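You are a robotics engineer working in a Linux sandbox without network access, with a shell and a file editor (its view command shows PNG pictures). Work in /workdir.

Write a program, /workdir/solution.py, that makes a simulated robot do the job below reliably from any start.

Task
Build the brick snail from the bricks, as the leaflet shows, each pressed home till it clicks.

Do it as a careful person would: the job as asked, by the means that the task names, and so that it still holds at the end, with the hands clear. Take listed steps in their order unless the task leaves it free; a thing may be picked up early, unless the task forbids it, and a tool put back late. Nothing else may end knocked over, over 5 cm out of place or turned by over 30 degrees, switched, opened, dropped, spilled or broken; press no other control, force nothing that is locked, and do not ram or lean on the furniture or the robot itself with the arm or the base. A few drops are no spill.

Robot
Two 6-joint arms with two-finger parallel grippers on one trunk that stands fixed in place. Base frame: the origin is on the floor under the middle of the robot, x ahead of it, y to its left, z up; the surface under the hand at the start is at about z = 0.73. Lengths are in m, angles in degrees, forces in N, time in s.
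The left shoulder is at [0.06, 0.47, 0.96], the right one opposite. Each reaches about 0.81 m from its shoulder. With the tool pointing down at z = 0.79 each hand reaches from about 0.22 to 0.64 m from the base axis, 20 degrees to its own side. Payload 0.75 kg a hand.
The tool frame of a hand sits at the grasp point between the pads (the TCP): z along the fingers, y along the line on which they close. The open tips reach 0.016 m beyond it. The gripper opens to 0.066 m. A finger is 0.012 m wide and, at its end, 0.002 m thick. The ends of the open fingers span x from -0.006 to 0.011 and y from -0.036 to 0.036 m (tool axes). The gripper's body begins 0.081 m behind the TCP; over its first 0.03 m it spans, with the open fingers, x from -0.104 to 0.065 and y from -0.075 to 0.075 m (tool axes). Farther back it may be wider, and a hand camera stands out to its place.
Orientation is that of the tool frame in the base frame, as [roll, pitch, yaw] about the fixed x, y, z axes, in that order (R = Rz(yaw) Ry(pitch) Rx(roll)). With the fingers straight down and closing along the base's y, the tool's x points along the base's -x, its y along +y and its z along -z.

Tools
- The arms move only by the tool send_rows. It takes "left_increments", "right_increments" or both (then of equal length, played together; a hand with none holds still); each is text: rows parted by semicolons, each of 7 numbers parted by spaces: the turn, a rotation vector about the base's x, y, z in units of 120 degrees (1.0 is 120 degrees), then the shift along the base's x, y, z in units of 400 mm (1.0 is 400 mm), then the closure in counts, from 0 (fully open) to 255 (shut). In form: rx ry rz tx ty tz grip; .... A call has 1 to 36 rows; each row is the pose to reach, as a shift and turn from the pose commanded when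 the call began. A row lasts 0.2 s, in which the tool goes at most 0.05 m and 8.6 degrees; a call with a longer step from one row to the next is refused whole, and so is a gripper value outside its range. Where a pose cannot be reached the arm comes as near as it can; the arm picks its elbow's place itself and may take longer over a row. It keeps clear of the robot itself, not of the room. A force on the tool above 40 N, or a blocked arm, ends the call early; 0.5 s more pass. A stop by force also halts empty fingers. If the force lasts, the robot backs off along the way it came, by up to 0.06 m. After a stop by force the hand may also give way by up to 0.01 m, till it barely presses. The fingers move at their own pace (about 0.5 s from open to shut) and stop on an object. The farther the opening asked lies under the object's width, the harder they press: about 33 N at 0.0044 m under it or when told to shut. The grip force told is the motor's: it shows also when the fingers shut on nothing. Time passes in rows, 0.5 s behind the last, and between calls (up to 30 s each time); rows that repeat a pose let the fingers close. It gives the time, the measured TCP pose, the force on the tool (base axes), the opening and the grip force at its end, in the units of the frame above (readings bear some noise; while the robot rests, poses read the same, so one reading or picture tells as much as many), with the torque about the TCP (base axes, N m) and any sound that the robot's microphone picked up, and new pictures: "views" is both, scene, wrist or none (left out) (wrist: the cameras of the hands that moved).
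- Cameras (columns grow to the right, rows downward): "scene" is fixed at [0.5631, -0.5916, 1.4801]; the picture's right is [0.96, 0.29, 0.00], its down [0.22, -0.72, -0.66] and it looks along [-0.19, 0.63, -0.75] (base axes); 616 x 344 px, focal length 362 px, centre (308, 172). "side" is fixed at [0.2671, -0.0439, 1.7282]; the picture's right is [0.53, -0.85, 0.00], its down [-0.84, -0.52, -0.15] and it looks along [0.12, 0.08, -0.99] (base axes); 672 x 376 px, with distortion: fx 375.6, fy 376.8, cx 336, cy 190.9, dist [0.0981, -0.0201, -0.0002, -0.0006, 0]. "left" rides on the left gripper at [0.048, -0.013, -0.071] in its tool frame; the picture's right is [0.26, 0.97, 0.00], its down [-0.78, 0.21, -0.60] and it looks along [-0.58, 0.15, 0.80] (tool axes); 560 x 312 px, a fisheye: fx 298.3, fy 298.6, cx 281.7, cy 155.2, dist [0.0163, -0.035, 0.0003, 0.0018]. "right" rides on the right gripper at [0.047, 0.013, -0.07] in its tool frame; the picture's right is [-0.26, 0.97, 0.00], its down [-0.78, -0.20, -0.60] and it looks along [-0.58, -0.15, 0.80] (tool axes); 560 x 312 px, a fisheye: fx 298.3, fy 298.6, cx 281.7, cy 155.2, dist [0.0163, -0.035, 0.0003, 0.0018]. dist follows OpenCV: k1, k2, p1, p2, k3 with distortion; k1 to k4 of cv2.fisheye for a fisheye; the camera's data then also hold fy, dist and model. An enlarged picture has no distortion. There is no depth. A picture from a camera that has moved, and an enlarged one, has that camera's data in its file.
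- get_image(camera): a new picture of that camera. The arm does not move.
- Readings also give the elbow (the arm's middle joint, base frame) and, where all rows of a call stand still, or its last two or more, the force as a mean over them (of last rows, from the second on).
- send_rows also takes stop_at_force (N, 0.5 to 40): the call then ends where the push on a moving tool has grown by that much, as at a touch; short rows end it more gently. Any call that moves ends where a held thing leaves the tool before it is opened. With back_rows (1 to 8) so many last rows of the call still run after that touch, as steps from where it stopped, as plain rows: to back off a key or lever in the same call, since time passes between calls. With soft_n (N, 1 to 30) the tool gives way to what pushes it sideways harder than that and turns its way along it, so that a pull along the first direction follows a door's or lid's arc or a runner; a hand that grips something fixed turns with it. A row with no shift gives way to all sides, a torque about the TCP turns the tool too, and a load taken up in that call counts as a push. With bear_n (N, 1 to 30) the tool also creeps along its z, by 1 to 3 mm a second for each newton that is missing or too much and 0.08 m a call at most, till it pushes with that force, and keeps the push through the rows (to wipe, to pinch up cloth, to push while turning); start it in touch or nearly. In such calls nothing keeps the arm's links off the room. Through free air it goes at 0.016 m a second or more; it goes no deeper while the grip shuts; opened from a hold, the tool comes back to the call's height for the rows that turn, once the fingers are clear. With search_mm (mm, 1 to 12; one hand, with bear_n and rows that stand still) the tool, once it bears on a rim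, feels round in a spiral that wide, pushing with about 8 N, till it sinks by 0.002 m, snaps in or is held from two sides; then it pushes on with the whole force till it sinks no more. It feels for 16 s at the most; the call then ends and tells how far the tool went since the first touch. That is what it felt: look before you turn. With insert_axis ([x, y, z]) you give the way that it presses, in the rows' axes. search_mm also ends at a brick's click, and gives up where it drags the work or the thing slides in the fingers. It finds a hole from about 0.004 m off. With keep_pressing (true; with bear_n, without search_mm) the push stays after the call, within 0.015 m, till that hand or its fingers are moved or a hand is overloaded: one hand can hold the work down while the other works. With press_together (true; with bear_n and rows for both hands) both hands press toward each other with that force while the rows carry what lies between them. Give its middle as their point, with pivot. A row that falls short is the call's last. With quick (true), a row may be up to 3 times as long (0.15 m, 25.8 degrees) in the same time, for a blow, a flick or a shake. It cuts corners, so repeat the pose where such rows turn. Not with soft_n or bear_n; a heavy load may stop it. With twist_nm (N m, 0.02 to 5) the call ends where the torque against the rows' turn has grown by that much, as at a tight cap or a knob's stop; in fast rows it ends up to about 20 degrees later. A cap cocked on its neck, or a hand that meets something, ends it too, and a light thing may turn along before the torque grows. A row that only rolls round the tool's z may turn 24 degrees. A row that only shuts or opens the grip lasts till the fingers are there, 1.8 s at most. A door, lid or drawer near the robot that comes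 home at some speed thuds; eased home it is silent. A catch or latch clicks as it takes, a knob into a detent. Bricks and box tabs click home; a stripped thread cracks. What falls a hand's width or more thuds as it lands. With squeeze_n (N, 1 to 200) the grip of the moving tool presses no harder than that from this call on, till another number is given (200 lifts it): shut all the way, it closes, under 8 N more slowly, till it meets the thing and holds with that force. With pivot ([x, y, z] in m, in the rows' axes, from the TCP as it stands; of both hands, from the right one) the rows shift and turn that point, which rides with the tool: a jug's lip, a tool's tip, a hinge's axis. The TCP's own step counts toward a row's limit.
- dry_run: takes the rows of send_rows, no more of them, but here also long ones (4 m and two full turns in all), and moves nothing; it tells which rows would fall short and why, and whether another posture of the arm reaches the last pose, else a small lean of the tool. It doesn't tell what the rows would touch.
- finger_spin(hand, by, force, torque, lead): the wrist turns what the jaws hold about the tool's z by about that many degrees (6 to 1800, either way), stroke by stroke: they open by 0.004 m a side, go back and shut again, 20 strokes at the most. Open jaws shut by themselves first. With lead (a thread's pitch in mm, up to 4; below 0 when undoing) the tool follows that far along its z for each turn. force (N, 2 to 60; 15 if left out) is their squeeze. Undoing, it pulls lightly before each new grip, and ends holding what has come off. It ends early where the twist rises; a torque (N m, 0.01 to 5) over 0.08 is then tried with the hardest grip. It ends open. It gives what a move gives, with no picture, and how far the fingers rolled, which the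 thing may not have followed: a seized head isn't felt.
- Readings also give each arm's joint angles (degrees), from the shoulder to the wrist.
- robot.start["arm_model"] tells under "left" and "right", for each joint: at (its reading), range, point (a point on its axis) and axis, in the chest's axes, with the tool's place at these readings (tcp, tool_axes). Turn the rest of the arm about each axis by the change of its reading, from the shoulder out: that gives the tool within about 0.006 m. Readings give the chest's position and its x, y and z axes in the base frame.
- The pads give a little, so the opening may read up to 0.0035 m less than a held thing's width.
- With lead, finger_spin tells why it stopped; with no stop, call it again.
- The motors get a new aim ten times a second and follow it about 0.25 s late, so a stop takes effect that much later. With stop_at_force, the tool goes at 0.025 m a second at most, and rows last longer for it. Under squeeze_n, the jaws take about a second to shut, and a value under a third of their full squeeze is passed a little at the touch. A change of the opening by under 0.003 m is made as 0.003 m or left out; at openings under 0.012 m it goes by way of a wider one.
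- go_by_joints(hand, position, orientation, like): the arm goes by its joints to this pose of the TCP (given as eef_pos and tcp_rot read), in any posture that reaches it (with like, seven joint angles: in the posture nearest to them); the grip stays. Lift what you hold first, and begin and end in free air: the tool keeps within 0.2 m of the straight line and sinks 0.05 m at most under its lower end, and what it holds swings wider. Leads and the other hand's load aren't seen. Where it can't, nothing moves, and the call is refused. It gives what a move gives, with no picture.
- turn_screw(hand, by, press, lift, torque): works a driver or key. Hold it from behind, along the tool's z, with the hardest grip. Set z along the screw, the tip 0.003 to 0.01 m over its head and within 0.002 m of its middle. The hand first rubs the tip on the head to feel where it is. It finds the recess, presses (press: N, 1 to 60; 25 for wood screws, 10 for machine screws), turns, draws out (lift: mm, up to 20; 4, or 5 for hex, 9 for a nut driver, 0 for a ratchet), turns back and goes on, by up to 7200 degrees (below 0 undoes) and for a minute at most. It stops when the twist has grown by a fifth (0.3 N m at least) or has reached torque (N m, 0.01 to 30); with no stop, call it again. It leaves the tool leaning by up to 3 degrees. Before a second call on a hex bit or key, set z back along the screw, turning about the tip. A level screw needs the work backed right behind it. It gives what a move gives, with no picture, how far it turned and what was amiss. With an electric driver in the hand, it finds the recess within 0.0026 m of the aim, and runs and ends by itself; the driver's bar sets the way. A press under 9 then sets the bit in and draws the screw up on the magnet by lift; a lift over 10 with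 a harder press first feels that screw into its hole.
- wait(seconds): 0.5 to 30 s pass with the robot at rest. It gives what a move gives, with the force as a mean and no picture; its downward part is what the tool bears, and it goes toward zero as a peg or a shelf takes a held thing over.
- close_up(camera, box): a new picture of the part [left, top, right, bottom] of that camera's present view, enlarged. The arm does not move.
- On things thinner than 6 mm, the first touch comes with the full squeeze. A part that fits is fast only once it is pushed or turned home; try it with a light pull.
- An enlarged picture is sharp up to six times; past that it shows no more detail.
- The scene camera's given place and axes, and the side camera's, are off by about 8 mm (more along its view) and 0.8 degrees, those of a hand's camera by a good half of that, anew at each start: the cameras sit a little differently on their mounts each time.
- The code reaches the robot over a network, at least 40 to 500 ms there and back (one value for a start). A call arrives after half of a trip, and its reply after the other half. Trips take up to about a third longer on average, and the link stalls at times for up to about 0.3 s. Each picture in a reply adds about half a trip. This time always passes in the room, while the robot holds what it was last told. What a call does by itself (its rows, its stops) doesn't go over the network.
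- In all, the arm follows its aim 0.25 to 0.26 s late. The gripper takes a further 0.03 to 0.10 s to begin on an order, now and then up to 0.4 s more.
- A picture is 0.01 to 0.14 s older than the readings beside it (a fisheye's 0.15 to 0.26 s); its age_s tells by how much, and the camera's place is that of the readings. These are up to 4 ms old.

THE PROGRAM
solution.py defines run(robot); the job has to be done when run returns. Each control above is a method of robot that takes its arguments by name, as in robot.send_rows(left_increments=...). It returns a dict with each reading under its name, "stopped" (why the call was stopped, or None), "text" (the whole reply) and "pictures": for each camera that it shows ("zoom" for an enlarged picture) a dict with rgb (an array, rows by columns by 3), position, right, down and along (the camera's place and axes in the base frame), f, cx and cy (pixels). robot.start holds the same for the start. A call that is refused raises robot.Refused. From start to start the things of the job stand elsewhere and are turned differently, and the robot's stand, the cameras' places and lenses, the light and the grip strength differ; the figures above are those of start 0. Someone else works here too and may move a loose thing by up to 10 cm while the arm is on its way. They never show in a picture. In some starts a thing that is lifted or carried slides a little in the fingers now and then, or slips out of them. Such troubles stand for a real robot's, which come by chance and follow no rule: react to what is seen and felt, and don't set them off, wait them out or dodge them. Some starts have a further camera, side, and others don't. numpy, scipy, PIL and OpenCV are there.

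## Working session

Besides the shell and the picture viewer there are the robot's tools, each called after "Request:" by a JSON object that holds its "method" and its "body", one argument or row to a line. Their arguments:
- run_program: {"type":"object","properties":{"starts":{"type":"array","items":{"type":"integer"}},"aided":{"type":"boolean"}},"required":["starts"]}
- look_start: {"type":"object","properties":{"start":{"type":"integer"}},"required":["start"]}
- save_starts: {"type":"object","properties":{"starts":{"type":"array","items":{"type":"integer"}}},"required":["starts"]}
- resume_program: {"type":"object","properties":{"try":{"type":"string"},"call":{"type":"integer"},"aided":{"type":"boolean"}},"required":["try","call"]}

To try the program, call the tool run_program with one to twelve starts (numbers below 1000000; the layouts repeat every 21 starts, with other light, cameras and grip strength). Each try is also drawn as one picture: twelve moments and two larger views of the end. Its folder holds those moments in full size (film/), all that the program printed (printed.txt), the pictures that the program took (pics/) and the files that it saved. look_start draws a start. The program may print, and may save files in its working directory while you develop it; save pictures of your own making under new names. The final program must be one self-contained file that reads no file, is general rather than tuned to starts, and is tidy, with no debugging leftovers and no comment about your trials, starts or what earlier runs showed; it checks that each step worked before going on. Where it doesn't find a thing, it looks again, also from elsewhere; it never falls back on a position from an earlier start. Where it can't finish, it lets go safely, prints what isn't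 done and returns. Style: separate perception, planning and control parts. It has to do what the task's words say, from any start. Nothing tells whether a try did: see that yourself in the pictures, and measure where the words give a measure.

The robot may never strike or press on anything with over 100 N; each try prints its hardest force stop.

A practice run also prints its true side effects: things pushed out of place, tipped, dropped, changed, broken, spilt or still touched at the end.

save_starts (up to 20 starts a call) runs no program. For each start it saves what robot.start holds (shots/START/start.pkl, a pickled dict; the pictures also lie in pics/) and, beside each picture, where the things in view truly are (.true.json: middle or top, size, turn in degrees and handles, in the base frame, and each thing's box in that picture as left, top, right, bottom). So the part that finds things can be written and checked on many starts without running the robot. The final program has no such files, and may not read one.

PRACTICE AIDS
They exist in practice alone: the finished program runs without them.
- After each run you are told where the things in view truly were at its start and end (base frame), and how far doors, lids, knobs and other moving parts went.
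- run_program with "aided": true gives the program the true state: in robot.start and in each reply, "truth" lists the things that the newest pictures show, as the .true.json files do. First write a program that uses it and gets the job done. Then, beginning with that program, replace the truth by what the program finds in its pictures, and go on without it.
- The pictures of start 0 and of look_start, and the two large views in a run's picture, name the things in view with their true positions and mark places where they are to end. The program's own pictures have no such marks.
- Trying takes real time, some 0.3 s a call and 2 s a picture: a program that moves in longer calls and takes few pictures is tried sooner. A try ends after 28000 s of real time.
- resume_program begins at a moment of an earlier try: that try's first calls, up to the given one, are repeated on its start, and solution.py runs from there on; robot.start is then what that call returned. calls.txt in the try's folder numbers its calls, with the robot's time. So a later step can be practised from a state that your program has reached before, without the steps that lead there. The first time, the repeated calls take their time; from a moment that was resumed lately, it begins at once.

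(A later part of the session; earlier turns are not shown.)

```bash
cd /workdir && cat src/g_plans.py
```

```text
# ======================================================================================
# Planning: grasps, free spots and the plate's place.
# ======================================================================================

DOWN = pose(turn((0, np.pi, 0)))
GRIP_DEPTH = 11.5 * MM
STUD_SPAN = PITCH + 2 * STUD_OUTER
FULL_OPENING = 66 * MM
PICK_REACH, SEAT_REACH = 0.59, 0.56
BODY_FRONT = 0.255
AMPLE, SCANT = 7 * MM, 1.5 * MM
RISKY = 4.5
JOINT_MARGINS = np.array([14, 1.5, 8, 14, 14, 14]) * DEG

Column = namedtuple("Column", "pose half top")
Grasp = namedtuple("Grasp", "cost tool opening")
Relay = namedtuple("Relay", "chain grasp target")
Drag = namedtuple("Drag", "chain tool move")


def column_of(kind, frame):
    """The upright box that a part takes up."""
    corners = apply(frame, np.r_[kind.corners, kind.studs])
    across = unit(max(frame[:2, :3].T, key=norm))
    footprint = flat_pose(0, 0, 0, np.arctan2(across[1], across[0]))
    inside = apply(inverse(footprint), corners)
    low, high = inside.min(0), inside.max(0)
    return Column(footprint @ shift(*(low + high)[:2] / 2), (high - low)[:2] / 2, high[2])


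def level_gaps(points, column):
    outside = np.abs(apply(inverse(column.pose), points)[..., :2]) - column.half
    return np.linalg.norm(np.maximum(outside, 0), axis=-1) + np.minimum(outside.max(-1), 0)


def clearance(points, columns):
    """How near the points come to the columns. Height above a column counts as room."""
    return min([np.maximum(level_gaps(points, c), 2 * (points[..., 2] - c.top)).min() for c in columns], default=1.0)


def hand_points(opening):
    """Points on the fingers, the camera and the front of the gripper's body, in the tool's frame."""
    finger = [(share * (6 + 0.34 * min(h, 56)), side * (2.5 + 0.43 * min(h, 56)), 16 - h)
              for h in (0, 4, 8, 12, 18, 26, 36, 46, 56, 66, 76) for share in (-1, -0.5, 0, 0.5, 1) for side in (0, 1)]
    body = [(x, y, -81) for x in (-65, -32, 0, 32, 65) for y in (-75, -50, -25, 0, 25, 50, 75)]
    body += [(x, y, -81) for x in (-104, -85) for y in (-20, 20)] + [(x, y, -62) for x in (40, 60) for y in (-25, 0, 25)]
    return np.concatenate([*on_fingers(MM * np.array(finger), opening), MM * np.array(body)])


class Layout:
    """What is known of the things on the table.

    `doubted` are poses where a brick was looked for in vain, `foiled` are tool poses where a grasp went wrong.
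    """

    def __init__(self):
        self.ground = self.plate = None
        self.loose, self.built = [], []
        self.doubted, self.foiled = [], []

    def take_in(self, census):
        """Notes where things are now. The ends of a bare plate keep their names."""
        plate = census.plate
        if self.plate and not self.built:
            plate = max((plate @ twin for twin in PLATE.twins()), key=lambda twin: twin[:3, 0] @ self.plate.pose[:3, 0])
        self.plate, self.loose, self.ground = Piece("green", PLATE, plate), census.loose, census.ground

    def model(self):
        return PLATE.alone + [(brick.kind, brick.pose) for brick in self.built]

    def missing(self):
        return [place for place in LEAFLET if place not in self.built]

    def without(self, piece):
        other = copy.copy(self)
        other.loose = [loose for loose in self.loose if loose is not piece]
        return other

    def columns(self, but=(), near=None, within=0.2):
        parts = [(piece.kind, piece.pose) for piece in self.loose + [self.plate] if piece not in but]
        parts += [(brick.kind, self.plate.pose @ brick.pose) for brick in self.built]
        return [column_of(kind, at) for kind, at in parts if near is None or apart(at, near) < within + kind.half[0]]


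def strain(chain, tool):
    """The cost of a low tool pose near the end of the arm's reach or near the robot's body; infinite past them."""
    q = chain.solve(tool) - chain.bias
    spare = np.minimum(q - chain.limits[:, 0], chain.limits[:, 1] - q)
    stretch = chain.stretch(tool)
    if stretch > PICK_REACH or (spare < JOINT_MARGINS).any() or q[4] < 16 * DEG:
        return np.inf
    told = chain.forward(q)
    ahead = apply(told, -0.1 * UP)[0] - BODY_FRONT + 16 * MM * told[0, 0] ** 2
    excesses = (stretch - 0.55) / 0.04, (8 * DEG - spare[1]) / (4 * DEG), (20 * MM - ahead) / (12 * MM)
    return sum(max(excess, 0) ** 2 for excess in excesses) + abs(q[5]) / 8 if ahead > 0 else np.inf


def within_reach(chain, tool):
    return strain(chain, tool) < np.inf


def holds(kind, for_building):
    """Ways to take an upright part: (cost, the tool's pose in the part's frame, width between the pads)."""
    if kind is PLATE:
        places = [(i * PITCH, j * PITCH) for i in range(-5, 6) for j in (-2, 0, 2)]
        for (x, y), quarter, lean in itertools.product(places, range(4), (0, -15, 15, -25, 25)):
            tips = flat_pose(x, y, PLATE_HEIGHT + 1 * MM, quarter * np.pi / 2) @ pose(turn((0, lean * DEG, 0)))
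            yield 8 * np.hypot(x, y) + abs(lean) / 15, tips @ shift(z=FINGER_TIP) @ DOWN, STUD_SPAN
        return
    crosswise = kind is TWO or (kind is THREE and not for_building)
    yaws = range(0, 360, 15 if kind is ROUND else 90 if crosswise else 180)
    leans = [(0, 0)] if for_building else itertools.product(range(-40, 41, 5), (0, -10, 10))
    for yaw, (lean, sideways) in itertools.product(yaws, leans):
        length, width = kind.half if yaw % 180 == 0 else kind.half[::-1]
        spare = min(max(length - 16 * MM, 0), 6 * MM if for_building else np.inf)
        for along in {0, -spare, spare}:
            depth = GRIP_DEPTH if for_building else 10 * MM if sideways else 8 * MM + abs(lean) * 0.08 * MM
            tips = shift(-3 * MM if kind is SLOPE else 0) @ flat_pose(0, 0, depth, yaw * DEG) @ shift(along)
            tool = tips @ pose(turn((0, lean * DEG, 0)) @ turn((sideways * DEG, 0, 0))) @ shift(z=FINGER_TIP) @ DOWN
            cost = (lean / 25) ** 2 + abs(sideways) / 4 + 40 * abs(along)
            yield cost, tool, 2 * width + abs(sideways) * 0.2 * MM


def rate_hold(chain, layout, tool, width, columns, margins=(8 * MM, 5 * MM, 3 * MM)):
    """The cost of bringing the open hand to this pose, and the best opening for it."""
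    effort = strain(chain, tool) + max(unit((chain.shoulder - tool[:3, 3])[:2]) @ tool[:2, 2], 0)
    if effort == np.inf:
        return np.inf, 0.0
    safety, opening = -1.0, 0.0
    for margin in margins:
        trial = min(width + 2 * margin, FULL_OPENING)
        points = apply(tool, hand_points(trial))
        room = min(clearance(points, columns), (trial - width) / 2, 3 * (points[:, 2].min() - TABLE - 3 * MM))
        safety, opening = max((safety, opening), (room, trial))
        if room >= margin - 1e-6:
            break
    if safety < SCANT:
        return np.inf, 0.0
    squeeze = max(AMPLE - safety, 0) / (3 * MM)
    brush = max(AMPLE - layout.ground.gap(apply(tool, hand_points(opening))).min(), 0) / (6 * MM)
    repeats = sum(apart(tool, other) < 20 * MM and norm(difference(tool, other)[3:]) < 12 * DEG for other in layout.foiled)
    return effort + squeeze ** 2 + brush ** 2 + 3 * repeats, opening


def grasps(chain, layout, piece, for_building=False):
    """All ways in which this arm can take a piece, the best first."""
    columns = layout.columns([piece], piece.pose)
    margins = (2.4 * MM,) if piece.kind is PLATE else (8 * MM, 5 * MM, 3 * MM)
    found = []
    for cost, hold, width in sorted(holds(piece.kind, for_building), key=lambda option: option[0]):
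        if found and cost > found[0].cost + 2 and piece.kind is not PLATE:
            break
        extra, opening = rate_hold(chain, layout, piece.pose @ hold, width, columns, margins)
        if extra < np.inf:
            found = sorted(found + [Grasp(cost + extra, hold, opening)], key=lambda grasp: grasp.cost)
    return found


def seatings(chain, layout, place, hold):
    """The poses, in the plate's frame, in which a brick so held can be set on its place, with costs, the best first."""
    found = []
    for twin in place.kind.twins(24):
        target = place.pose @ twin
        closing = (target @ hold)[:3, 1]
        across_the_wall = abs(closing[0 if place.kind is ROUND else 1]) > 0.99
        effort = strain(chain, layout.plate.pose @ target @ hold) if across_the_wall else np.inf
        if effort < np.inf:
            found.append((effort + 100 * apart(target @ hold, shift(*footing(place))), target))
    return sorted(found, key=lambda option: option[0])


def building_grasp(chain, layout, piece, place):
    """The best grasp with which the piece can go straight to its place, if there is a good one."""
    options = [grasp._replace(cost=grasp.cost + cost) for grasp in grasps(chain, layout, piece, for_building=True)
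               for cost, _ in seatings(chain, layout, place, grasp.tool)]
    return min(options, key=lambda grasp: grasp.cost, default=None)


def free_spots(chain, builder, layout, piece, keep_off=()):
    """Spots where the building arm can take a brick up again, the best first, with their costs.

    The building arm itself keeps the patch that both arms reach free, as far as it can.
    """
    spots = layout.ground.spots(18 * MM + norm(piece.kind.half))
    span = np.linalg.norm(spots[:, :2] - builder.shoulder[:2], axis=1)
    room = np.min([level_gaps(spots, column) for column in layout.columns([piece]) + list(keep_off)], axis=0)
    room -= norm(piece.kind.half)
    costs = (np.maximum(30 * MM - room, 0) / (10 * MM)) ** 2 + (np.maximum(span - 0.53, 0) / 0.03) ** 2
    costs += 4 * np.linalg.norm(spots[:, :2] - piece.pose[:2, 3], axis=1)
    if chain is builder:
        costs += 0.7 * (np.linalg.norm(spots[:, :2] - builder.shoulder[:2] * (1, -1), axis=1) < PICK_REACH + 0.04)
    good = np.flatnonzero((room > 8 * MM) & (span < PICK_REACH - 0.02) & (span > 0.25) & (layout.ground.gap(spots) > 60 * MM))
    return [(costs[k], spots[k]) for k in good[np.argsort(costs[good])]]


def best_put_down(chain, builder, layout, piece, hold, opening, keep_off=()):
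    """Where this arm best sets down a brick that it holds so: (cost, the brick's pose or None)."""
    best = np.inf, None
    for cost, spot in free_spots(chain, builder, layout, piece, keep_off):
        if cost > best[0]:
            break
        if norm((spot - chain.shoulder)[:2]) > PICK_REACH + chain.tool * norm(hold[:2, 2]) + 0.02:
            continue
        columns = layout.columns([piece], shift(*spot))
        for yaw in range(0, 360, 20):
            target = flat_pose(*spot, yaw * DEG)
            extra, _ = rate_hold(chain, layout, target @ hold, opening - 10 * MM, columns, (5 * MM,))
            if cost + extra < best[0]:
                again = holds(piece.kind, for_building=True)
                extra += min(c + rate_hold(builder, layout, target @ h, w, columns)[0] for c, h, w in again)
                best = min(best, (cost + extra, target), key=lambda option: option[0])
    return best


def plan_relay(chains, builder, layout, piece, keep_off=()):
    """How a brick is best carried to a free spot, or None."""
    best = np.inf, None
    for chain in chains:
        tried = set()
        for grasp in grasps(chain, layout, piece):
            lean = round(norm(grasp.tool[:2, 2]), 1)
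            if grasp.cost < min(best[0], RISKY) and lean not in tried:
                tried.add(lean)
                cost, target = best_put_down(chain, builder, layout, piece, grasp.tool, grasp.opening, keep_off)
                best = min(best, (grasp.cost + cost, Relay(chain, grasp, target)), key=lambda option: option[0])
    return best[1]


def plan_making_way(chains, builder, layout, piece, keep_off=()):
    """Another brick that keeps this one from being relayed and can be moved, and where that one must not go."""
    for other in sorted(layout.without(piece).loose, key=lambda other: apart(other.pose, piece.pose)):
        relay = plan_relay(chains, builder, layout.without(other), piece, keep_off)
        if relay:
            needed = [Column(at, piece.kind.half + 15 * MM, TABLE) for at in (piece.pose, relay.target)] + list(keep_off)
            if plan_relay(chains, builder, layout, other, needed):
                return other, needed
    return None


def touches(chain, piece):
    """Poses, in a brick's frame, in which the shut fingers rest between its studs, with costs, the best first."""
    studs, found = piece.kind.studs, []
    gaps = [studs.mean(0)] if len(studs) <= 4 else [studs[k:k + 4].mean(0) for k in range(0, len(studs) - 2, 2)]
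    outward = np.arctan2(*(piece.pose[:3, 3] - chain.shoulder)[1::-1])
    for gap, way, lean in itertools.product(gaps, (outward, np.pi), np.arange(0, 41, 5) * DEG):
        tips = flat_pose(*gap[:2], piece.kind.height, way - yaw_of(piece.pose)) @ pose(turn((0, -lean, 0)))
        tips = tips @ shift(5 * MM * np.sin(lean))
        tool = raised(tips, 3 * MM * np.sin(lean)) @ shift(z=FINGER_TIP) @ DOWN
        for hold in (tool, tool @ flat_pose(0, 0, 0, np.pi)):
            found.append(((lean / (25 * DEG)) ** 2 + strain(chain, piece.pose @ hold), hold))
    return sorted((option for option in found if option[0] < np.inf), key=lambda option: option[0])


def plan_drag(chains, layout, piece):
    """How a brick that cannot be gripped where it lies is best drawn over the table by the finger ends, or None."""
    columns, others = layout.columns([piece], piece.pose), layout.without(piece)
    outline = apply(piece.pose, piece.kind.point[~piece.kind.on_stud][::4])
    best = np.inf, None
    for chain in chains if piece.kind is not ROUND else ():
        for cost, tool in touches(chain, piece)[:1]:
            for length, angle in itertools.product(np.arange(30, 100, 20) * MM, np.arange(0, 360, 20) * DEG):
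                move = length * np.array([np.cos(angle), np.sin(angle), 0])
                path = outline + np.linspace(0, move, 8)[:, None]
                room = min(clearance(path * (1, 1, 0), columns), layout.ground.room(path[-1]).min())
                now = min(clearance(outline * (1, 1, 0), columns), 12 * MM)
                if room >= now - 0.1 * MM and within_reach(chain, shift(*move) @ piece.pose @ tool):
                    moved = Piece(piece.colour, piece.kind, shift(*move) @ piece.pose)
                    then = min((grasp.cost for arm in chains for grasp in grasps(arm, others, moved)[:1]), default=np.inf)
                    total = cost + 10 * length + then if then < RISKY else np.inf
                    best = min(best, (total, Drag(chain, tool, move)), key=lambda option: option[0])
    return best[1]


def seat_margins(chain, plate, places, moves=np.zeros((1, 3))):
    """For each move of the plate from this pose: by how much all these places are then well within reach."""
    seats = np.array([(plate @ place.pose)[:3, 3] for place in places]) + moves[:, None]
    wrists = seats + UP * (GRIP_DEPTH + FINGER_TIP + 10 * MM + chain.tool)
    return np.minimum(SEAT_REACH - np.linalg.norm(wrists - chain.shoulder, axis=2), seats[..., 0] - BODY_FRONT - 30 * MM).min(1)


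def sweep(start, goal):
    """Columns over the ground that the plate covers on its way."""
    step = difference(goal, start)
    return [Column(nudged(start, share * step), PLATE.half, TABLE + PLATE_HEIGHT) for share in np.linspace(0, 1, 6)]


def in_the_way(layout, goal):
    path = sweep(layout.plate.pose, goal)
    outlines = [apply(piece.pose, piece.kind.corners) for piece in layout.loose]
    return [piece for piece, corners in zip(layout.loose, outlines)
            if min(level_gaps(corners, column).min() for column in path) < 12 * MM]


def plan_site(chains, layout):
    """The arm that builds, and the plate's pose now and for building; a bare plate has no front or back."""
    options = []
    ticks = np.arange(-14, 15) * 15 * MM
    moves = np.array(list(itertools.product(ticks, ticks, [0])))
    outline = PLATE.point[~PLATE.on_stud][::8]
    for chain, twin in itertools.product(chains, [np.eye(4)] if layout.built else PLATE.twins()):
        start = layout.plate.pose @ twin
        out_of_reach = sum(apart(piece.pose, shift(*chain.shoulder)) > PICK_REACH - 0.02 for piece in layout.loose)
        if seat_margins(chain, start, layout.missing()) > 0:
            options.append((0.3 * out_of_reach, chain, start, start))
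        for yaw in np.arange(-60, 61, 15) * DEG:
            turned = nudged(start, np.r_[0, 0, 0, UP * yaw])
            margins = seat_margins(chain, turned, layout.missing(), moves)
            on_table = layout.ground.room(apply(turned, outline) + moves[:, None]).min(1) > 12 * MM
            for move in moves[on_table & (margins > 12 * MM) & (margins < 60 * MM)]:
                options.append((0.3 * out_of_reach + 1 + 12 * norm(move) + abs(yaw), chain, start, shift(*move) @ turned))
    best = np.inf, None
    for cost, chain, start, goal in sorted(options, key=lambda option: option[0]):
        if cost > best[0]:
            break
        if goal is not start:
            cost += len(in_the_way(layout, goal @ inverse(start) @ layout.plate.pose))
            if layout.ground.gap(apply(goal, outline)).min() < 30 * MM:
                continue
        best = min(best, (cost, (chain, start, goal)), key=lambda option: option[0])
    return best[1]


def passing_height(chain, layout, start, goal, points):
    """The height at which the TCP takes these points of the hand and its load clear over all on the way."""
    postures = np.linspace(chain.solve(start), chain.solve(goal), 13)
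    relative = np.concatenate([points @ chain.forward(q)[:3, :3].T for q in postures])
    radius = np.linalg.norm(relative[:, :2], axis=1)
    path = np.linspace(start[:3, 3], goal[:3, 3], 40)
    height = TABLE + BRICK_HEIGHT + STUD_HEIGHT - relative[:, 2].min()
    obstacles = [(level_gaps(path, column), column.top) for column in layout.columns()]
    for gaps, top in obstacles + [(layout.ground.gap(path * (1, 1, 0)), Ground.TALL)]:
        near = radius > gaps.min() - 20 * MM
        if near.any():
            height = max(height, top - relative[near, 2].min())
    return height + 14 * MM


def open_side(layout, place):
    """The direction, in the plate's frame, that leads away from a place's neighbours in its layer."""
    offsets = [place.pose[:3, 3] - brick.pose[:3, 3] for brick in layout.built]
    beside = [offset for offset in offsets if abs(offset[2]) < 1 * MM]
    return unit(min(beside, key=norm)) if beside else np.array([1.0, 0, 0])


def pressing_spot(place):
    """Where the finger ends best press on a brick's studs, in the plate's frame."""
    studs = apply(place.pose, place.kind.studs.mean(0))
    return studs if place.kind is SLOPE else np.r_[footing(place)[:2], studs[2]]


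def topmost(layout):
    """The built bricks that can be pressed hard from above, the latest first."""
    def covers(upper, lower):
        return (upper.pose[2, 3] > lower.pose[2, 3]
                and level_gaps(pressing_spot(lower), column_of(upper.kind, upper.pose)) < PITCH - 1 * MM)

    return [brick for brick in reversed(layout.built)
            if brick.kind is not ROUND and not any(covers(other, brick) for other in layout.built)]
```

```bash
cd /workdir && cat src/h_arm.py
```

```text
# ======================================================================================
# Control: one arm, its gripper and its camera.
# ======================================================================================

STIFFNESS = np.array([43.0, 265.0, 190.0, 10.0, 37.0, 10.4])
BIAS_SPREAD = np.array([1.5, 1.5, 1.5, 2.5, 2.5, 2.5]) * DEG
HAND_VIEW = [80, 0, 480, 222]


class Setback(Exception):
    """A step did not work out, and the table has to be looked over again."""


class Give:
    """How far soft joints trail their aims: by their sag, by the play that friction leaves, and by a local trim."""

    def __init__(self, chain):
        self.chain, self.trim = chain, np.zeros(6)
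        self.terms = np.tile([0.0, 1.0], (6, 1))
        self.doubt = np.tile(np.diag([0.25 * DEG, 0.5]) ** 2, (6, 1, 1))

    def _usual(self, q):
        reach = norm((self.chain.links(q)[1] - self.chain.shoulder)[:2])
        return DEG * np.array([[0, -0.05 - 2.75 * reach, -0.31, 0, 0, 0],
                               [0.12, 0.15 + 1.4 * reach, 0.12 + 0.7 * reach, 0.1, 0.16, 0.1]])

    def sag(self, q):
        return self._usual(q)[0] + self.terms[:, 0] + self.trim

    def play(self, q):
        return self._usual(q)[1] * np.clip(self.terms[:, 1], 0.4, 2.2)

    def learn(self, aim, q, travel):
        """Takes in where the joints came to rest after they have moved by `travel` through free air."""
        if self.chain.stretch(self.chain.forward(q)) > SEAT_REACH:
            return
        sag, play = self._usual(q)
        for k in np.flatnonzero((np.abs(travel) > 0.5 * DEG) & (np.abs(travel) < 15 * DEG)):
            row, doubt = np.array([1, np.sign(travel[k]) * play[k]]), self.doubt[k]
            gain = doubt @ row / (row @ doubt @ row + (0.25 * DEG) ** 2)
            self.terms[k] += gain * np.clip(aim[k] - q[k] - sag[k] - row @ self.terms[k], -0.8 * DEG, 0.8 * DEG)
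            self.doubt[k] = doubt - np.outer(gain, row @ doubt) + np.diag([0.02 * DEG, 0.02]) ** 2

    def correct(self, shortfall, gain):
        trim = self.trim + gain * shortfall
        self.trim = trim * min(1, 0.7 * DEG / (np.abs(trim).max() + 1e-9))


class Arm:
    """`tool` is where the hand truly is, as far as known: the reading, corrected by the chain's bias.

    `aim` is what the soft joints were last told. Rows only add to it, so after a stop it is merely a guess.
    """

    def __init__(self, robot, side):
        self.robot, self.side = robot, side
        start = robot.start
        chest = pose(np.array(start["chest axes"]).T, start["chest position"])
        self.chain = Chain(start["arm_model"][side], chest)
        self.doubt = np.diag(BIAS_SPREAD ** 2)
        self.give = Give(self.chain)
        self.closure, self.sounds, self.popped = 0, "", False
        self._note(start)
        self.aim, self.aim_is_guess = self.joints + self.give.sag(self.joints), True
        self.looked_from = self.joints
        self.mount = inverse(self.chain.forward(self.joints)) @ View(start["pictures"][side]).frame

    def _note(self, reply):
        self.reply = reply #D
        axes = Rotation.from_euler("xyz", reply[self.side + "_tcp_rot"], degrees=True).as_matrix()
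        self.joints = self.chain.solve(pose(axes, reply[self.side + "_eef_pos"]))
        self.opening = reply[self.side + "_gripper_width"]
        self.squeeze = reply[self.side + "_grip_force"]
        self.force = reply.get(self.side + "_mean force", reply[self.side + "_ft_force"])
        self.moment = reply[self.side + "_moment"]

    def _call(self, control, **arguments):
        """Uses one of the robot's controls and notes what was heard meanwhile."""
        try:
            reply = control(**arguments)
        except self.robot.Refused as refusal:
            raise Setback(f"a call was refused: {refusal}") from None
        lines = reply.get("text", "").splitlines()
        heard = "".join(line for line in lines if line.startswith("heard"))
        self.sounds, self.popped = self.sounds + heard, self.popped or "pop" in heard
        [log('      SOUND', line) for line in lines if line.startswith("heard")] #D
        return reply

    @property
    def tool(self):
        return self.chain.forward(self.joints + self.chain.bias)

    def _joints_for(self, frame):
        return self.chain.solve(frame, self.joints + self.chain.bias) - self.chain.bias

    def _send(self, aims):
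        """Plays joint aims as rows and rests on the last. Returns why the call was stopped, if it was."""
        rows = []
        for aim in aims:
            rows += self.chain.steps(rows[-1] if rows else self.aim, aim)
        rows += rows[-1:] * 2
        while rows:
            part, rows = rows[:36], rows[36:]
            steps = [difference(self.chain.forward(q), self.chain.forward(self.aim)) for q in part]
            numbers = [" ".join(f"{v:.6f}" for v in np.r_[s[3:] / (120 * DEG), s[:3] / 0.4]) for s in steps]
            text = ";".join(f"{row} {self.closure}" for row in numbers)
            reply = self._call(self.robot.send_rows, **{self.side + "_increments": text}, views="none")
            self._note(reply)
            self.aim = part[-1]
            [log('      TEXT', line) for line in reply['text'].splitlines() if ':' not in line[:24] and not line.startswith('heard') and 'joints allow' not in line] #D
            if reply["stopped"] or "out of reach" in reply["text"]:
                log('      STOPPED', reply["stopped"], self.force, (self.aim - self.joints) / DEG, (self._felt_aim() - self.joints) / DEG) #D
                self.aim, self.aim_is_guess = self._felt_aim(), True
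                return reply["stopped"] or "it cannot reach that far"
        return None

    def _felt_aim(self):
        """The aim that the joints are pulled toward, reckoned from the force that the stiff ones read."""
        stretch = -np.r_[self.force, self.moment] @ self.chain.jacobian(self.joints) / STIFFNESS
        return self.joints + self.give.sag(self.joints) + stretch * (0, 1, 1, 0, 1, 0)

    def _confirm_aim(self):
        """Tells the robot the aim outright. The tool has to be in free air."""
        frame, like = self.chain.forward(self.aim), np.zeros(7)
        like[self.chain.used] = self.aim / DEG
        angles = Rotation.from_matrix(frame[:3, :3]).as_euler("xyz", degrees=True)
        with suppress(Setback):
            self._note(self._call(self.robot.go_by_joints, hand=self.side, position=frame[:3, 3].tolist(),
                                  orientation=angles.tolist(), like=like.tolist()))
            self.aim_is_guess = False
        log('      confirm', self.aim_is_guess, (self.aim - self.joints) / DEG) #D

    def _line(self, start, end, pace):
        """Joint aims that take the TCP along a straight line, easing in and out."""
        a, b = self.chain.forward(start), self.chain.forward(end)
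        effort = max(norm(b[:3, 3] - a[:3, 3]) / 0.045, np.abs(end - start).max() / (12 * DEG),
                     norm(difference(b, a)[3:]) / (8 * DEG), 1e-6)
        count = int(np.ceil(1.3 * effort / pace))
        shares = np.arange(1, count + 1) / count
        aims = []
        for share in 0.5 * (shares + 0.5 - 0.5 * np.cos(np.pi * shares)):
            q = start + share * (end - start)
            aims.append(self.chain.solve(pose(self.chain.forward(q)[:3, :3], (a + share * (b - a))[:3, 3]), q))
        return aims

    def go(self, *goals, pace=1.0, into_touch=False):
        """Moves the tool through these poses, leading each joint by its sag and its play."""
        if apart(goals[-1], self.tool) > 0.05:
            self.give.trim = np.zeros(6)
        aims, last, at = [], self.aim, self.joints
        for goal in goals:
            q = self._joints_for(goal)
            lead = np.where(np.abs(q - at) > 0.3 * self.give.play(q), np.sign(q - at), 0)
            taut = at + self.give.sag(at) + lead * self.give.play(at)
            aims += self._line(last, taut, 1.0) + self._line(taut, q + self.give.sag(q) + lead * self.give.play(q), pace)
            last, at, travel = aims[-1], q, q - at
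        stopped = self._send(aims)
        if stopped:
            raise Setback(f"the {self.side} arm was stopped: {stopped}")
        if self.aim_is_guess:
            if not into_touch and norm(self.chain.jacobian(at)[:3] @ travel) > 20 * MM:
                self._confirm_aim()
        elif not into_touch and norm(self.chain.jacobian(at)[:3] @ travel) < 45 * MM:
            self.give.learn(self.aim, self.joints, travel)
        log('      go', fmt(difference(self.tool, goals[-1])), 't %.0f' % self.reply['time'], 'w', self.opening, self.force, 'sync', (self._felt_aim() - self.aim)[[1, 2, 4]] / DEG) #D

    def settle(self, goal, tolerance):
        """Brings the tool to a pose in free air. If the joints fall short, it comes again from a run-up."""
        self.go(goal, pace=0.6)
        for tries in range(4):
            if self.miss(goal) < tolerance:
                return
            if tries:
                self.give.correct(self._joints_for(goal) - self.joints, 0.6)
            self.go(self.run_up(goal, unit(self.chain.shoulder - goal[:3, 3])), pace=0.6)
            self.go(goal, pace=0.4)

    def dip(self, goal, height):
        """Comes straight down to a pose from this height above it. Returns whether it got there."""
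        for _ in range(4):
            self.settle(raised(goal, height), 1.8 * MM)
            self.go(goal, pace=0.4, into_touch=True)
            miss = difference(goal, self.tool)
            if abs(miss[2]) < 2.2 * MM and norm(miss[:2]) < 3.5 * MM:
                return True
            if abs(miss[2]) < 5 * MM:
                self.give.correct(self._joints_for(raised(self.tool, miss[2])) - self.joints, 0.6)
        return False

    def miss(self, goal):
        return norm(difference(goal, self.tool)[:3])

    def run_up(self, frame, away):
        """A pose a little above `frame` and toward `away`, from which every joint has to move to reach it."""
        q = self.chain.solve(frame)
        outward = unit((frame[:3, 3] - self.chain.shoulder) * (1, 1, 0))
        back = self.chain.solve(shift(*np.copysign(5 * MM, outward @ away) * outward + 7 * MM * UP) @ frame)
        sides = np.where(away @ self.chain.jacobian(q)[:3] < 0, -1, 1)
        return self.chain.forward(back + np.array([0.3 * sides[0], 0, 0, 0.45 * sides[3], 0, 0.5]) * DEG)

    def swoop(self, over, goal, touch, gain):
        """Goes from a run-up to `over` and straight down toward `goal`; learns from where it lands.

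        The tool is expected to be held up at the pose `touch` or under it.
        """
        middle, end = self._joints_for(over), self._joints_for(goal)
        lead = np.sign(middle - self.joints)
        lead[[1, 4]] = np.sign(end - middle)[[1, 4]]
        path = np.r_[np.linspace(self.joints, middle, 4), np.linspace(middle, end, 4)[1:]]
        if self._send(path + self.give.sag(end) + lead * self.give.play(end)):
            raise Setback("the arm was stopped on its way down")
        wanted = raised(touch, min(self.tool[2, 3] - touch[2, 3], 0))
        self.give.correct(self._joints_for(wanted) - self.joints, gain)

    def push(self, force, way=-UP):
        """Leans on what the tool touches, by loading each joint's spring in proportion."""
        torque = force * way @ self.chain.jacobian(self.joints + self.chain.bias)[:3]
        lead = self.give.play(self.joints) * np.clip(torque / 0.3, -1, 1)
        goal = self.joints + self.give.sag(self.joints) + torque / STIFFNESS + lead
        count = 2 + int(np.abs(goal - self.aim).max() / (0.6 * DEG))
        self._send(np.linspace(self.aim, goal, count)[1:])
        log('      push', force, self.force, 'sync', (self._felt_aim() - self.aim)[[1, 2, 4]] / DEG, 'xyz', self.tool[:3, 3] / MM, 'w', self.opening) #D

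    def grip(self, opening):
        self.closure = int(np.clip(round(255 * (1 - opening / FULL_OPENING)), 0, 255))
        self._send([self.aim])

    def look(self):
        view = View(self._call(self.robot.close_up, camera=self.side, box=HAND_VIEW)["pictures"]["zoom"])
        view.frame = self.tool @ self.mount
        block_fingers(view, self.mount, self.opening)
        moved = min(norm(self.joints - self.looked_from), 1)
        self.doubt = self.doubt + np.eye(6) * ((0.03 * DEG) ** 2 + (0.6 * DEG) ** 2 * moved)
        self.looked_from = self.joints
        return view

    def _sensitivity(self, place):
        """How a thing that is seen at this place moves with the bias of each joint."""
        jacobian = self.chain.jacobian(self.joints + self.chain.bias)
        jacobian[:3] += np.cross(jacobian[3:].T, place - self.tool[:3, 3]).T
        return jacobian

    def measure(self, view, bodies, guess, unsure, slack, screens=()):
        """Fits a group that is near `guess`, with the covariance `unsure`, both in the base frame."""
        jacobian = self._sensitivity(guess[:3, 3])
        axes = np.kron(np.eye(2), view.frame[:3, :3])
        stiffness = axes.T @ np.linalg.inv(jacobian @ self.doubt @ jacobian.T + unsure) @ axes
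        seen = inverse(view.frame) @ guess
        return refine(view, bodies, seen, slack, (seen, stiffness), screens)

    def learn(self, view, fit, known, unsure):
        """Corrects the bias by a fit of something whose pose is `known` with the covariance `unsure`."""
        seen = view.frame @ fit.pose
        jacobian = self._sensitivity(seen[:3, 3])
        axes = np.kron(np.eye(2), view.frame[:3, :3])
        blur = axes @ np.linalg.inv(fit.information + np.eye(6)) @ axes.T
        blur += covariance(0.2 * MM, 0.2 * MM, 0.1 * DEG, 0.1 * DEG)
        gain = self.doubt @ jacobian.T @ np.linalg.inv(jacobian @ self.doubt @ jacobian.T + unsure + blur)
        self.chain.bias = self.chain.bias + gain @ difference(known, seen)
        self.doubt = self.doubt - gain @ jacobian @ self.doubt
        view.frame = self.tool @ self.mount
```

```bash
cd /workdir && cat src/i_hand.py; cat dev/dbg.py; cat dev/lg.sh
```

```text
# ======================================================================================
# Control: taking, carrying and setting bricks.
# ======================================================================================

HOVER, RESTING, HOME = 6.5 * MM, 4.2 * MM, 2.2 * MM


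class Hand(Arm):
    """An arm at work on the layout. `load` is the piece in its fingers, `held` that piece's pose in the tool."""

    def __init__(self, robot, side, layout):
        super().__init__(robot, side)
        self.layout, self.load, self.held, self.held_score = layout, None, None, None
        self.has_bearings = False
        outward = np.sign(self.chain.shoulder[1])
        self.ready = flat_pose(0.3, 0.42 * outward, 0.98, 0) @ DOWN
        self.parked = self._post(70 * DEG * outward, 0.22, 0.98)
        self.lookouts = [self._post(-inward * DEG * outward, span, 0.92)
                         for inward, span in ((20, 0.22), (58, 0.27), (62, 0.47), (36, 0.45), (12, 0.45))]

    def _post(self, bearing, span, height):
        return flat_pose(*self.chain.shoulder[:2], height, bearing) @ shift(span) @ DOWN

    def travel(self, goal, pace=1.0):
        """Goes up, across and down to the goal, no higher than the things on the way call for."""
        points = hand_points(self.opening)
        if self.load:
            points = np.r_[points, apply(self.held, self.load.kind.corners)]
        start = self.tool
        height = passing_height(self.chain, self.layout, start, goal, points)
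        way = [raised(frame, height - frame[2, 3]) for frame in (start, goal) if height > frame[2, 3]]
        self.go(*way, goal, pace=pace)
        self.check_load()

    def check_load(self):
        if self.load and self.opening < 8 * MM:
            raise Setback(f"the {self.load} is not in the hand")

    def stand_by(self):
        if self.miss(self.ready) > 0.03:
            self.go(raised(self.tool, max(0.87 - self.tool[2, 3], 0)), self.ready)

    def park(self):
        if self.miss(self.parked) > 0.03:
            self.stand_by()
            self.go(self.parked)

    def sight(self, view, bodies, guess, radius, screens=()):
        """Fits a level group within `radius` of the guess. Returns the fit if it is a good one."""
        kind = bodies[0][0]
        yaws = np.arange(-2, 3) * min(5 * DEG, 2 * MM / kind.half[0]) if radius > 10 * MM and kind.symmetry else [0]
        unsure = covariance(10 * MM, 0.5 * MM, 0.1 * DEG, 5 * DEG)
        for rise, view.glare in ((0, 0), (0, GLARE), (6 * MM, GLARE), (-6 * MM, GLARE)):
            middle = raised(guess, rise)
            search = Search(view, apply(middle, UP * (kind.height + 2 * MM)), radius, norm(kind.half) + 25 * MM, 0.8 * MM)
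            tries = [search.best(bodies, middle @ flat_pose(0, 0, 0, yaw), screens) for yaw in yaws]
            fit = self.measure(view, bodies, max(tries, key=lambda found: found[0])[1], unsure, 3 * MM, screens)
            fit = self.measure(view, bodies, view.frame @ fit.pose, unsure, 1 * MM, screens)
            if kind is PLATE and radius > PITCH / 2:
                fit = self.measure(view, bodies, view.frame @ count_studs(view, bodies, fit.pose, guess, screens), unsure, 1 * MM, screens)
            log('    sight', kind.form, kind.columns, 'rise', rise, '%.2f %.2f n%d' % (fit.score, fit.stud_score, fit.count), fmt(difference(view.frame @ fit.pose, guess))) #D
            if fit.score > GOOD_FIT and fit.count > 30:
                return fit
        save(draw(view, bodies, fit.pose), 'lost') #D
        return None

    def locate(self, piece, radius):
        """Looks for a piece and for what lies next to it, and notes where they are."""
        view = self.look()
        bodies = self.layout.model() if piece.kind is PLATE else piece.kind.alone
        fit = self.sight(view, bodies, piece.pose, radius)
        if not fit:
            self.layout.doubted.append(piece.pose)
            raise Setback(f"the {piece} is not where it was seen")
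        save(draw(view, bodies, fit.pose), 'locate') #D
        self.learn(view, fit, piece.pose, covariance(8 * MM, 0.3 * MM, 0.05 * DEG, 1.5 * DEG))
        found = levelled(view.frame @ fit.pose, piece.pose[2, 3])
        moved = found[:3, 3] - piece.pose[:3, 3]
        piece.pose = found
        for other in self.layout.loose:
            if other is not piece and apart(other.pose, found) < norm(other.kind.half) + norm(piece.kind.half) + 30 * MM:
                other.pose = shift(*moved) @ other.pose
        return view

    def take_bearings(self):
        """Finds the camera's place on the hand and a first correction of the joints, over a brick."""
        self.stand_by()
        self.grip(FULL_OPENING)
        views = [self.look()]
        piece = min((piece for piece in self.layout.loose if piece.kind is not ROUND), default=self.layout.plate,
                    key=lambda piece: abs(apart(piece.pose, shift(*self.chain.shoulder)) - 0.42))
        outward = (piece.pose[:3, 3] - self.chain.shoulder)[:2]
        spot = self.chain.shoulder[:2] + unit(outward) * min(norm(outward), 0.55)
        for yaw in (25, -25, 0):
            self.travel(flat_pose(*spot, TABLE + 0.1, np.arctan2(*outward[::-1]) + yaw * DEG) @ DOWN)
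            views.append(self.look())
        self.mount, score = fit_mount(views, self.mount, self.opening)
        log('  mount', score, self.mount[:3, 3]) #D
        self.locate(piece, 35 * MM)
        self.has_bearings = True

    def take(self, piece, grasp):
        """Brings the open fingers round a piece by sight and shuts them on it.

        Returns False if, seen from near by, the piece is out of reach for this grasp.
        """
        self.grip(grasp.opening)
        self.travel(raised(piece.pose @ grasp.tool, 55 * MM))
        self.layout.foiled.append(piece.pose @ grasp.tool)
        self.locate(piece, 28 * MM)
        if not within_reach(self.chain, piece.pose @ grasp.tool):
            log('  BEYOND', (self.chain.solve(piece.pose @ grasp.tool) - self.chain.bias) / DEG) #D
            return False
        self.go(raised(piece.pose @ grasp.tool, 24 * MM), pace=0.6)
        self.locate(piece, 6 * MM)
        if not self.dip(piece.pose @ grasp.tool, 17 * MM):
            raise Setback(f"the fingers do not get down to the {piece}")
        seen = inverse(self.tool) @ piece.pose
        self.grip(0)
        log('    shut', self.opening, self.squeeze) #D
        self.load, self.held, self.held_score = piece, between_the_pads(seen, piece.kind), 0.66
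        self.check_load()
        return True

    def pick_up(self, piece, grasp):
        if not self.take(piece, grasp):
            return False
        self.layout.loose.remove(piece)
        self.go(raised(self.tool, 28 * MM), pace=0.5)
        self.check_load()
        self.see_load(self.look())
        self.layout.foiled.pop()
        return True

    def see_load(self, view):
        """Finds how the brick lies in the fingers; it may have slid."""
        fit = fit_held(view, self.load.kind, self.mount, self.held, self.held_score - 0.08)
        log('    held %.2f n%d' % (fit.score, fit.count), fmt(difference(self.mount @ fit.pose, self.held))) #D
        if fit.score < (0.36 if norm(difference(self.mount @ fit.pose, self.held)[:3]) < 1.5 * MM else 0.5):
            save(draw(view, self.load.kind.alone, fit.pose), 'badheld') #D
            raise Setback(f"the {self.load} does not lie right in the hand")
        self.held, self.held_score = self.mount @ fit.pose, fit.score

    def let_go(self):
        """Opens a little, so as not to touch anything else, and draws the fingers out upward."""
        margin = 4.5 * MM if self.load.kind is PLATE else 9 * MM
        self.grip(self.opening + margin)
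        self.load = None
        self.go(raised(self.tool, 30 * MM), pace=0.5)

    def put_down(self, target):
        """Sets the brick on the table, level, and lets go once the table carries it."""
        piece = self.load
        self.travel(raised(target, 30 * MM) @ inverse(self.held))
        self.see_load(self.look())
        for depth in (3 * MM, 6 * MM, 10 * MM):
            goal = raised(target, -depth) @ inverse(self.held)
            self.go(goal, pace=0.3, into_touch=True)
            if self.tool[2, 3] > goal[2, 3] + 1.8 * MM:
                break
        piece.pose = levelled(self.tool @ self.held)
        self.layout.loose.append(piece)
        self.let_go()

    def slide_plate(self, goal):
        """Pinches the plate by its studs and slides it over the table."""
        plate = self.layout.plate
        grasp = next((grasp for grasp in grasps(self.chain, self.layout, plate)
                      if within_reach(self.chain, goal @ grasp.tool)
                      and abs(self.chain.solve(goal @ grasp.tool) - self.chain.solve(plate.pose @ grasp.tool))[5] < np.pi), None)
        if not grasp:
            raise Setback("the plate cannot be taken hold of")
        log('  plate grasp', grasp.cost, fmt(difference(grasp.tool, DOWN))) #D
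        if not self.take(plate, grasp):
            return
        self.go(raised(goal, 1 * MM) @ inverse(self.held), pace=0.3, into_touch=True)
        self.go(raised(goal, -1 * MM) @ inverse(self.held), into_touch=True)
        plate.pose = levelled(self.tool @ self.held)
        self.let_go()
        self.locate(plate, 20 * MM)
        self.layout.foiled.pop()

    def drag(self, piece, touch, move):
        """Rests the shut fingers lightly on a brick and draws it over the table."""
        self.grip(FULL_OPENING)
        self.travel(raised(piece.pose @ touch, 45 * MM))
        self.locate(piece, 28 * MM)
        self.grip(0)
        self.settle(raised(piece.pose @ touch, 12 * MM), 2 * MM)
        pressed = raised(piece.pose @ touch, -3 * MM)
        self.go(pressed, pace=0.3, into_touch=True)
        self.go(shift(*move) @ pressed, pace=0.2, into_touch=True)
        self.go(raised(self.tool, 30 * MM), pace=0.5)

    def see_site(self, *radii, stuck_at=None):
        """Finds the held brick and the plate in one picture. Returns whether the plate hangs on the brick."""
        self.check_load()
        view, plate, model = self.look(), self.layout.plate, self.layout.model()
        self.see_load(view)
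        brick = inverse(self.mount) @ self.held
        screens = [(self.load.kind, brick)]
        if stuck_at is not None and hangs_on(view, model, brick, stuck_at, screens):
            return True
        fits = (self.sight(view, model, plate.pose, radius, screens) for radius in radii)
        fit = next(filter(None, fits), None)
        if not fit:
            raise Setback("the plate is not where it was seen")
        save(draw(view, self.load.kind.alone, brick, draw(view, model, fit.pose, screens=screens), (255, 0, 255)), 'site') #D
        self.learn(view, fit, plate.pose, covariance(8 * MM, 0.3 * MM, 0.05 * DEG, 1.5 * DEG))
        plate.pose = view.frame @ fit.pose
        return False

    def offset(self, target):
        log('    REL', fmt(difference(inverse(self.layout.plate.pose) @ self.tool @ self.held, target))) #D
        return offset_from(self.layout.plate.pose @ target, self.tool @ self.held, self.load.kind)

    def find_studs(self, place, target):
        """Sets the held brick down again and again, until it sinks onto its studs."""
        layout = self.layout
        away = layout.plate.pose[:3, :3] @ open_side(layout, place)

        def tool_at(height):
            return layout.plate.pose @ raised(target, height) @ inverse(self.held)

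        self.travel(raised(self.run_up(tool_at(HOVER), away), 27 * MM))
        self.see_site(28 * MM)
        touched, leaned = None, False
        for attempt in range(40):
            self.go(*[] if touched is None else [raised(touched, 7 * MM)], self.run_up(tool_at(HOVER), away), pace=0.4)
            if self.see_site(6 * MM, 28 * MM, stuck_at=target if leaned else None):
                log('  HANGS') #D
                self.go(touched, pace=0.3, into_touch=True)
                return
            self.swoop(tool_at(HOVER), tool_at(2.2 * MM), tool_at(RESTING), max(0.6 - 0.1 * attempt, 0.35))
            sideways, height = self.offset(target)
            leaned = sideways < 1.3 * MM or height < 3 * MM
            if "click" in self.sounds or (leaned and self.sinks(target)):
                log('  SET', place, 'attempts', attempt + 1, self.sounds) #D
                return
            if self.popped:
                raise Setback("a brick of the model has come loose")
            touched = self.tool
        raise Setback(f"the {self.load} does not find its studs")

    def sinks(self, target):
        """Leans on the brick where it has landed. Returns whether its studs have caught it."""
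        if self.load.kind is ROUND:
            return self.ease_in()
        self.push(min(1.1 * self.squeeze, 24))
        if "click" in self.sounds:
            return True
        self.see_site(6 * MM, 28 * MM)
        if sum(self.offset(target)) < 3.5 * MM:
            return True
        self.push(0)
        return False

    def ease_in(self):
        """Presses a round brick harder step by step, as long as it gives. Returns whether it did.

        It stands on the overhang, which bears little: so the push leans toward the neck.
        """
        heights = []
        for force in np.arange(2, 12, 1.2):
            self.push(force, self.layout.plate.pose[:3, :3] @ (-0.2, 0, -1))
            heights.append(self.tool[2, 3])
            if self.sounds or (len(heights) > 3 and heights[-4] - heights[-1] < 0.6 * MM):
                break
        self.push(0)
        return "click" in self.sounds or heights[0] - heights[-1] > 1.2 * MM

    def press(self, most):
        """Presses harder step by step until something is heard."""
        for force in np.arange(min(most, 20), most + 1, 3):
            if not self.sounds and norm(self.force) < 34:
                self.push(force)
        self.push(0)

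    def set_brick(self, place):
        """Sets the held brick on its studs, presses it and lets go."""
        targets = seatings(self.chain, self.layout, place, inverse(self.held))
        if not targets:
            raise Setback(f"the {self.load} cannot be set as it is held")
        self.sounds = ""
        self.find_studs(place, targets[0][1])
        if place.kind is not ROUND:
            self.press(min(1.2 * self.squeeze, 32))
        self.let_go()

    def press_from_above(self, place, most=32):
        """Presses on a brick's studs with the finger ends."""
        kind, plate = place.kind, self.layout.plate
        self.grip(0 if kind is ROUND else PITCH - 2 * MM)
        holds = [shift(*pressing_spot(place)) @ twin @ shift(z=FINGER_TIP) @ DOWN for twin in (ROUND if kind is ROUND else FOUR).twins()]
        hold = min(holds, key=lambda hold: norm(self.chain.solve(plate.pose @ hold) - self.joints))
        self.travel(raised(plate.pose @ hold, 30 * MM))
        self.locate(plate, 12 * MM)
        self.settle(raised(plate.pose @ hold, 9 * MM), 1.8 * MM)
        self.sounds = ""
        self.go(raised(plate.pose @ hold, -1 * MM), pace=0.2, into_touch=True)
        if kind is ROUND:
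            self.ease_in()
        else:
            self.press(most)
        self.go(raised(self.tool, 30 * MM), pace=0.5)

    def inspect(self, places):
        """How far each of these bricks stands off its place; one that is not seen there is far off."""
        self.grip(FULL_OPENING)
        view, model = self.locate(self.layout.plate, 12 * MM), self.layout.model()
        seen = self.sight(view, model, self.layout.plate.pose, 4 * MM).pose
        return [misfit(view, model, seen, place) for place in places]


import pickle, builtins, time
np.set_printoptions(precision=3,suppress=True,linewidth=220)
LOG=open('log.txt','w')
def log(*a): builtins.print(*a,file=LOG,flush=True)
def fmt(d): return '[%6.1f %6.1f %6.1f |%5.1f %5.1f %5.1f]'%(*(d[:3]/MM),*(d[3:]/DEG))
def draw(view,bodies,frame,img=None,col=(0,255,255),screens=()):
    if img is None: img=np.ascontiguousarray(view.rgb[...,::-1]).copy()
    e=edges_in_sight(view,bodies,frame,screens)
    for p in view.project(apply(frame,e.point)):
        cv2.circle(img,tuple(np.rint(p*16).astype(int)),10,col,-1,cv2.LINE_AA,4)
    return img
N=[0]
def save(img,tag):
    N[0]+=1;cv2.imwrite('v%03d_%s.jpg'%(N[0],tag),img);log('      pic',N[0],tag)
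def draw_top(top,F):
    img=np.ascontiguousarray(top.rgb[...,::-1]).copy()
    for f in F: draw(top,f.kind.alone,inverse(top.frame)@f.pose,img)
    save(img,'top')
def draw_plan(job): log('  LOOSE',[(str(p),np.round(p.pose[:2,3],3).tolist()) for p in job.layout.loose],job.layout.plate.pose[:2,3],yaw_of(job.layout.plate.pose)/DEG)
def checkpoint(job):
    r=job.robot;state=dict(builder=job.chains.index(job.builder) if job.builder else None,
        hands=[{k:v for k,v in h.__dict__.items() if k in('doubt','aim_is_guess','closure','aim','looked_from','mount','has_bearings')} for h in job.hands],gives=[(h.give.terms,h.give.doubt,h.chain.bias) for h in job.hands],
        plate=job.layout.plate.pose,loose=[(p.colour,KINDS_.index(p.kind),p.pose) for p in job.layout.loose],built=[LEAFLET.index(b) for b in job.layout.built],zooms=job.zooms,
        ground={k:(v.astype(np.float16) if v.dtype!=bool else v) for k,v in job.layout.ground.__dict__.items() if k!='grid'})
    t=max(h.reply['time'] for h in job.hands);pickle.dump(state,open('ck_%06.1f.pkl'%t,'wb'));log('  checkpoint',t)
KINDS_=[TWO,THREE,FOUR,SLOPE,ROUND,PLATE]
def restore(robot,path):
    now=robot.start
    class R:
        start=pickle.load(open('/workdir/shots/0/start.pkl','rb'))
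    job=Job(R);job.robot=robot;state=pickle.load(open(path,'rb'));job.zooms=state['zooms']
    for k,(h,d) in enumerate(zip(job.hands,state['hands'])):
        h.__dict__.update(d);h.robot=robot;h._note(now);h.give.terms,h.give.doubt,h.chain.bias=state['gives'][k]
    job.builder=None if state['builder'] is None else job.chains[state['builder']]
    L=job.layout;L.plate=Piece('green',PLATE,state['plate']);L.built=[LEAFLET[k] for k in state['built']]
    L.loose=[Piece(c,KINDS_[k],p) for c,k,p in state['loose']];G=L.ground=Ground.__new__(Ground)
    G.__dict__.update({k:(v.astype(np.float32) if v.dtype!=bool else v) for k,v in state['ground'].items()})
    G.grid=np.stack(np.broadcast_arrays(np.arange(AREA_NEAR,AREA_FAR,G.CELL)[:,None],np.arange(-AREA_SIDE,AREA_SIDE,G.CELL),TABLE),-1)
    return job
#!/bin/bash
# lg.sh run_folder [from-pattern] : compact log
grep -v "joints allow\|TRUTH\|checkpoint" /workdir/runs/$1/log.txt | sed 's/  */ /g' | cut -c1-${W:-150}
```

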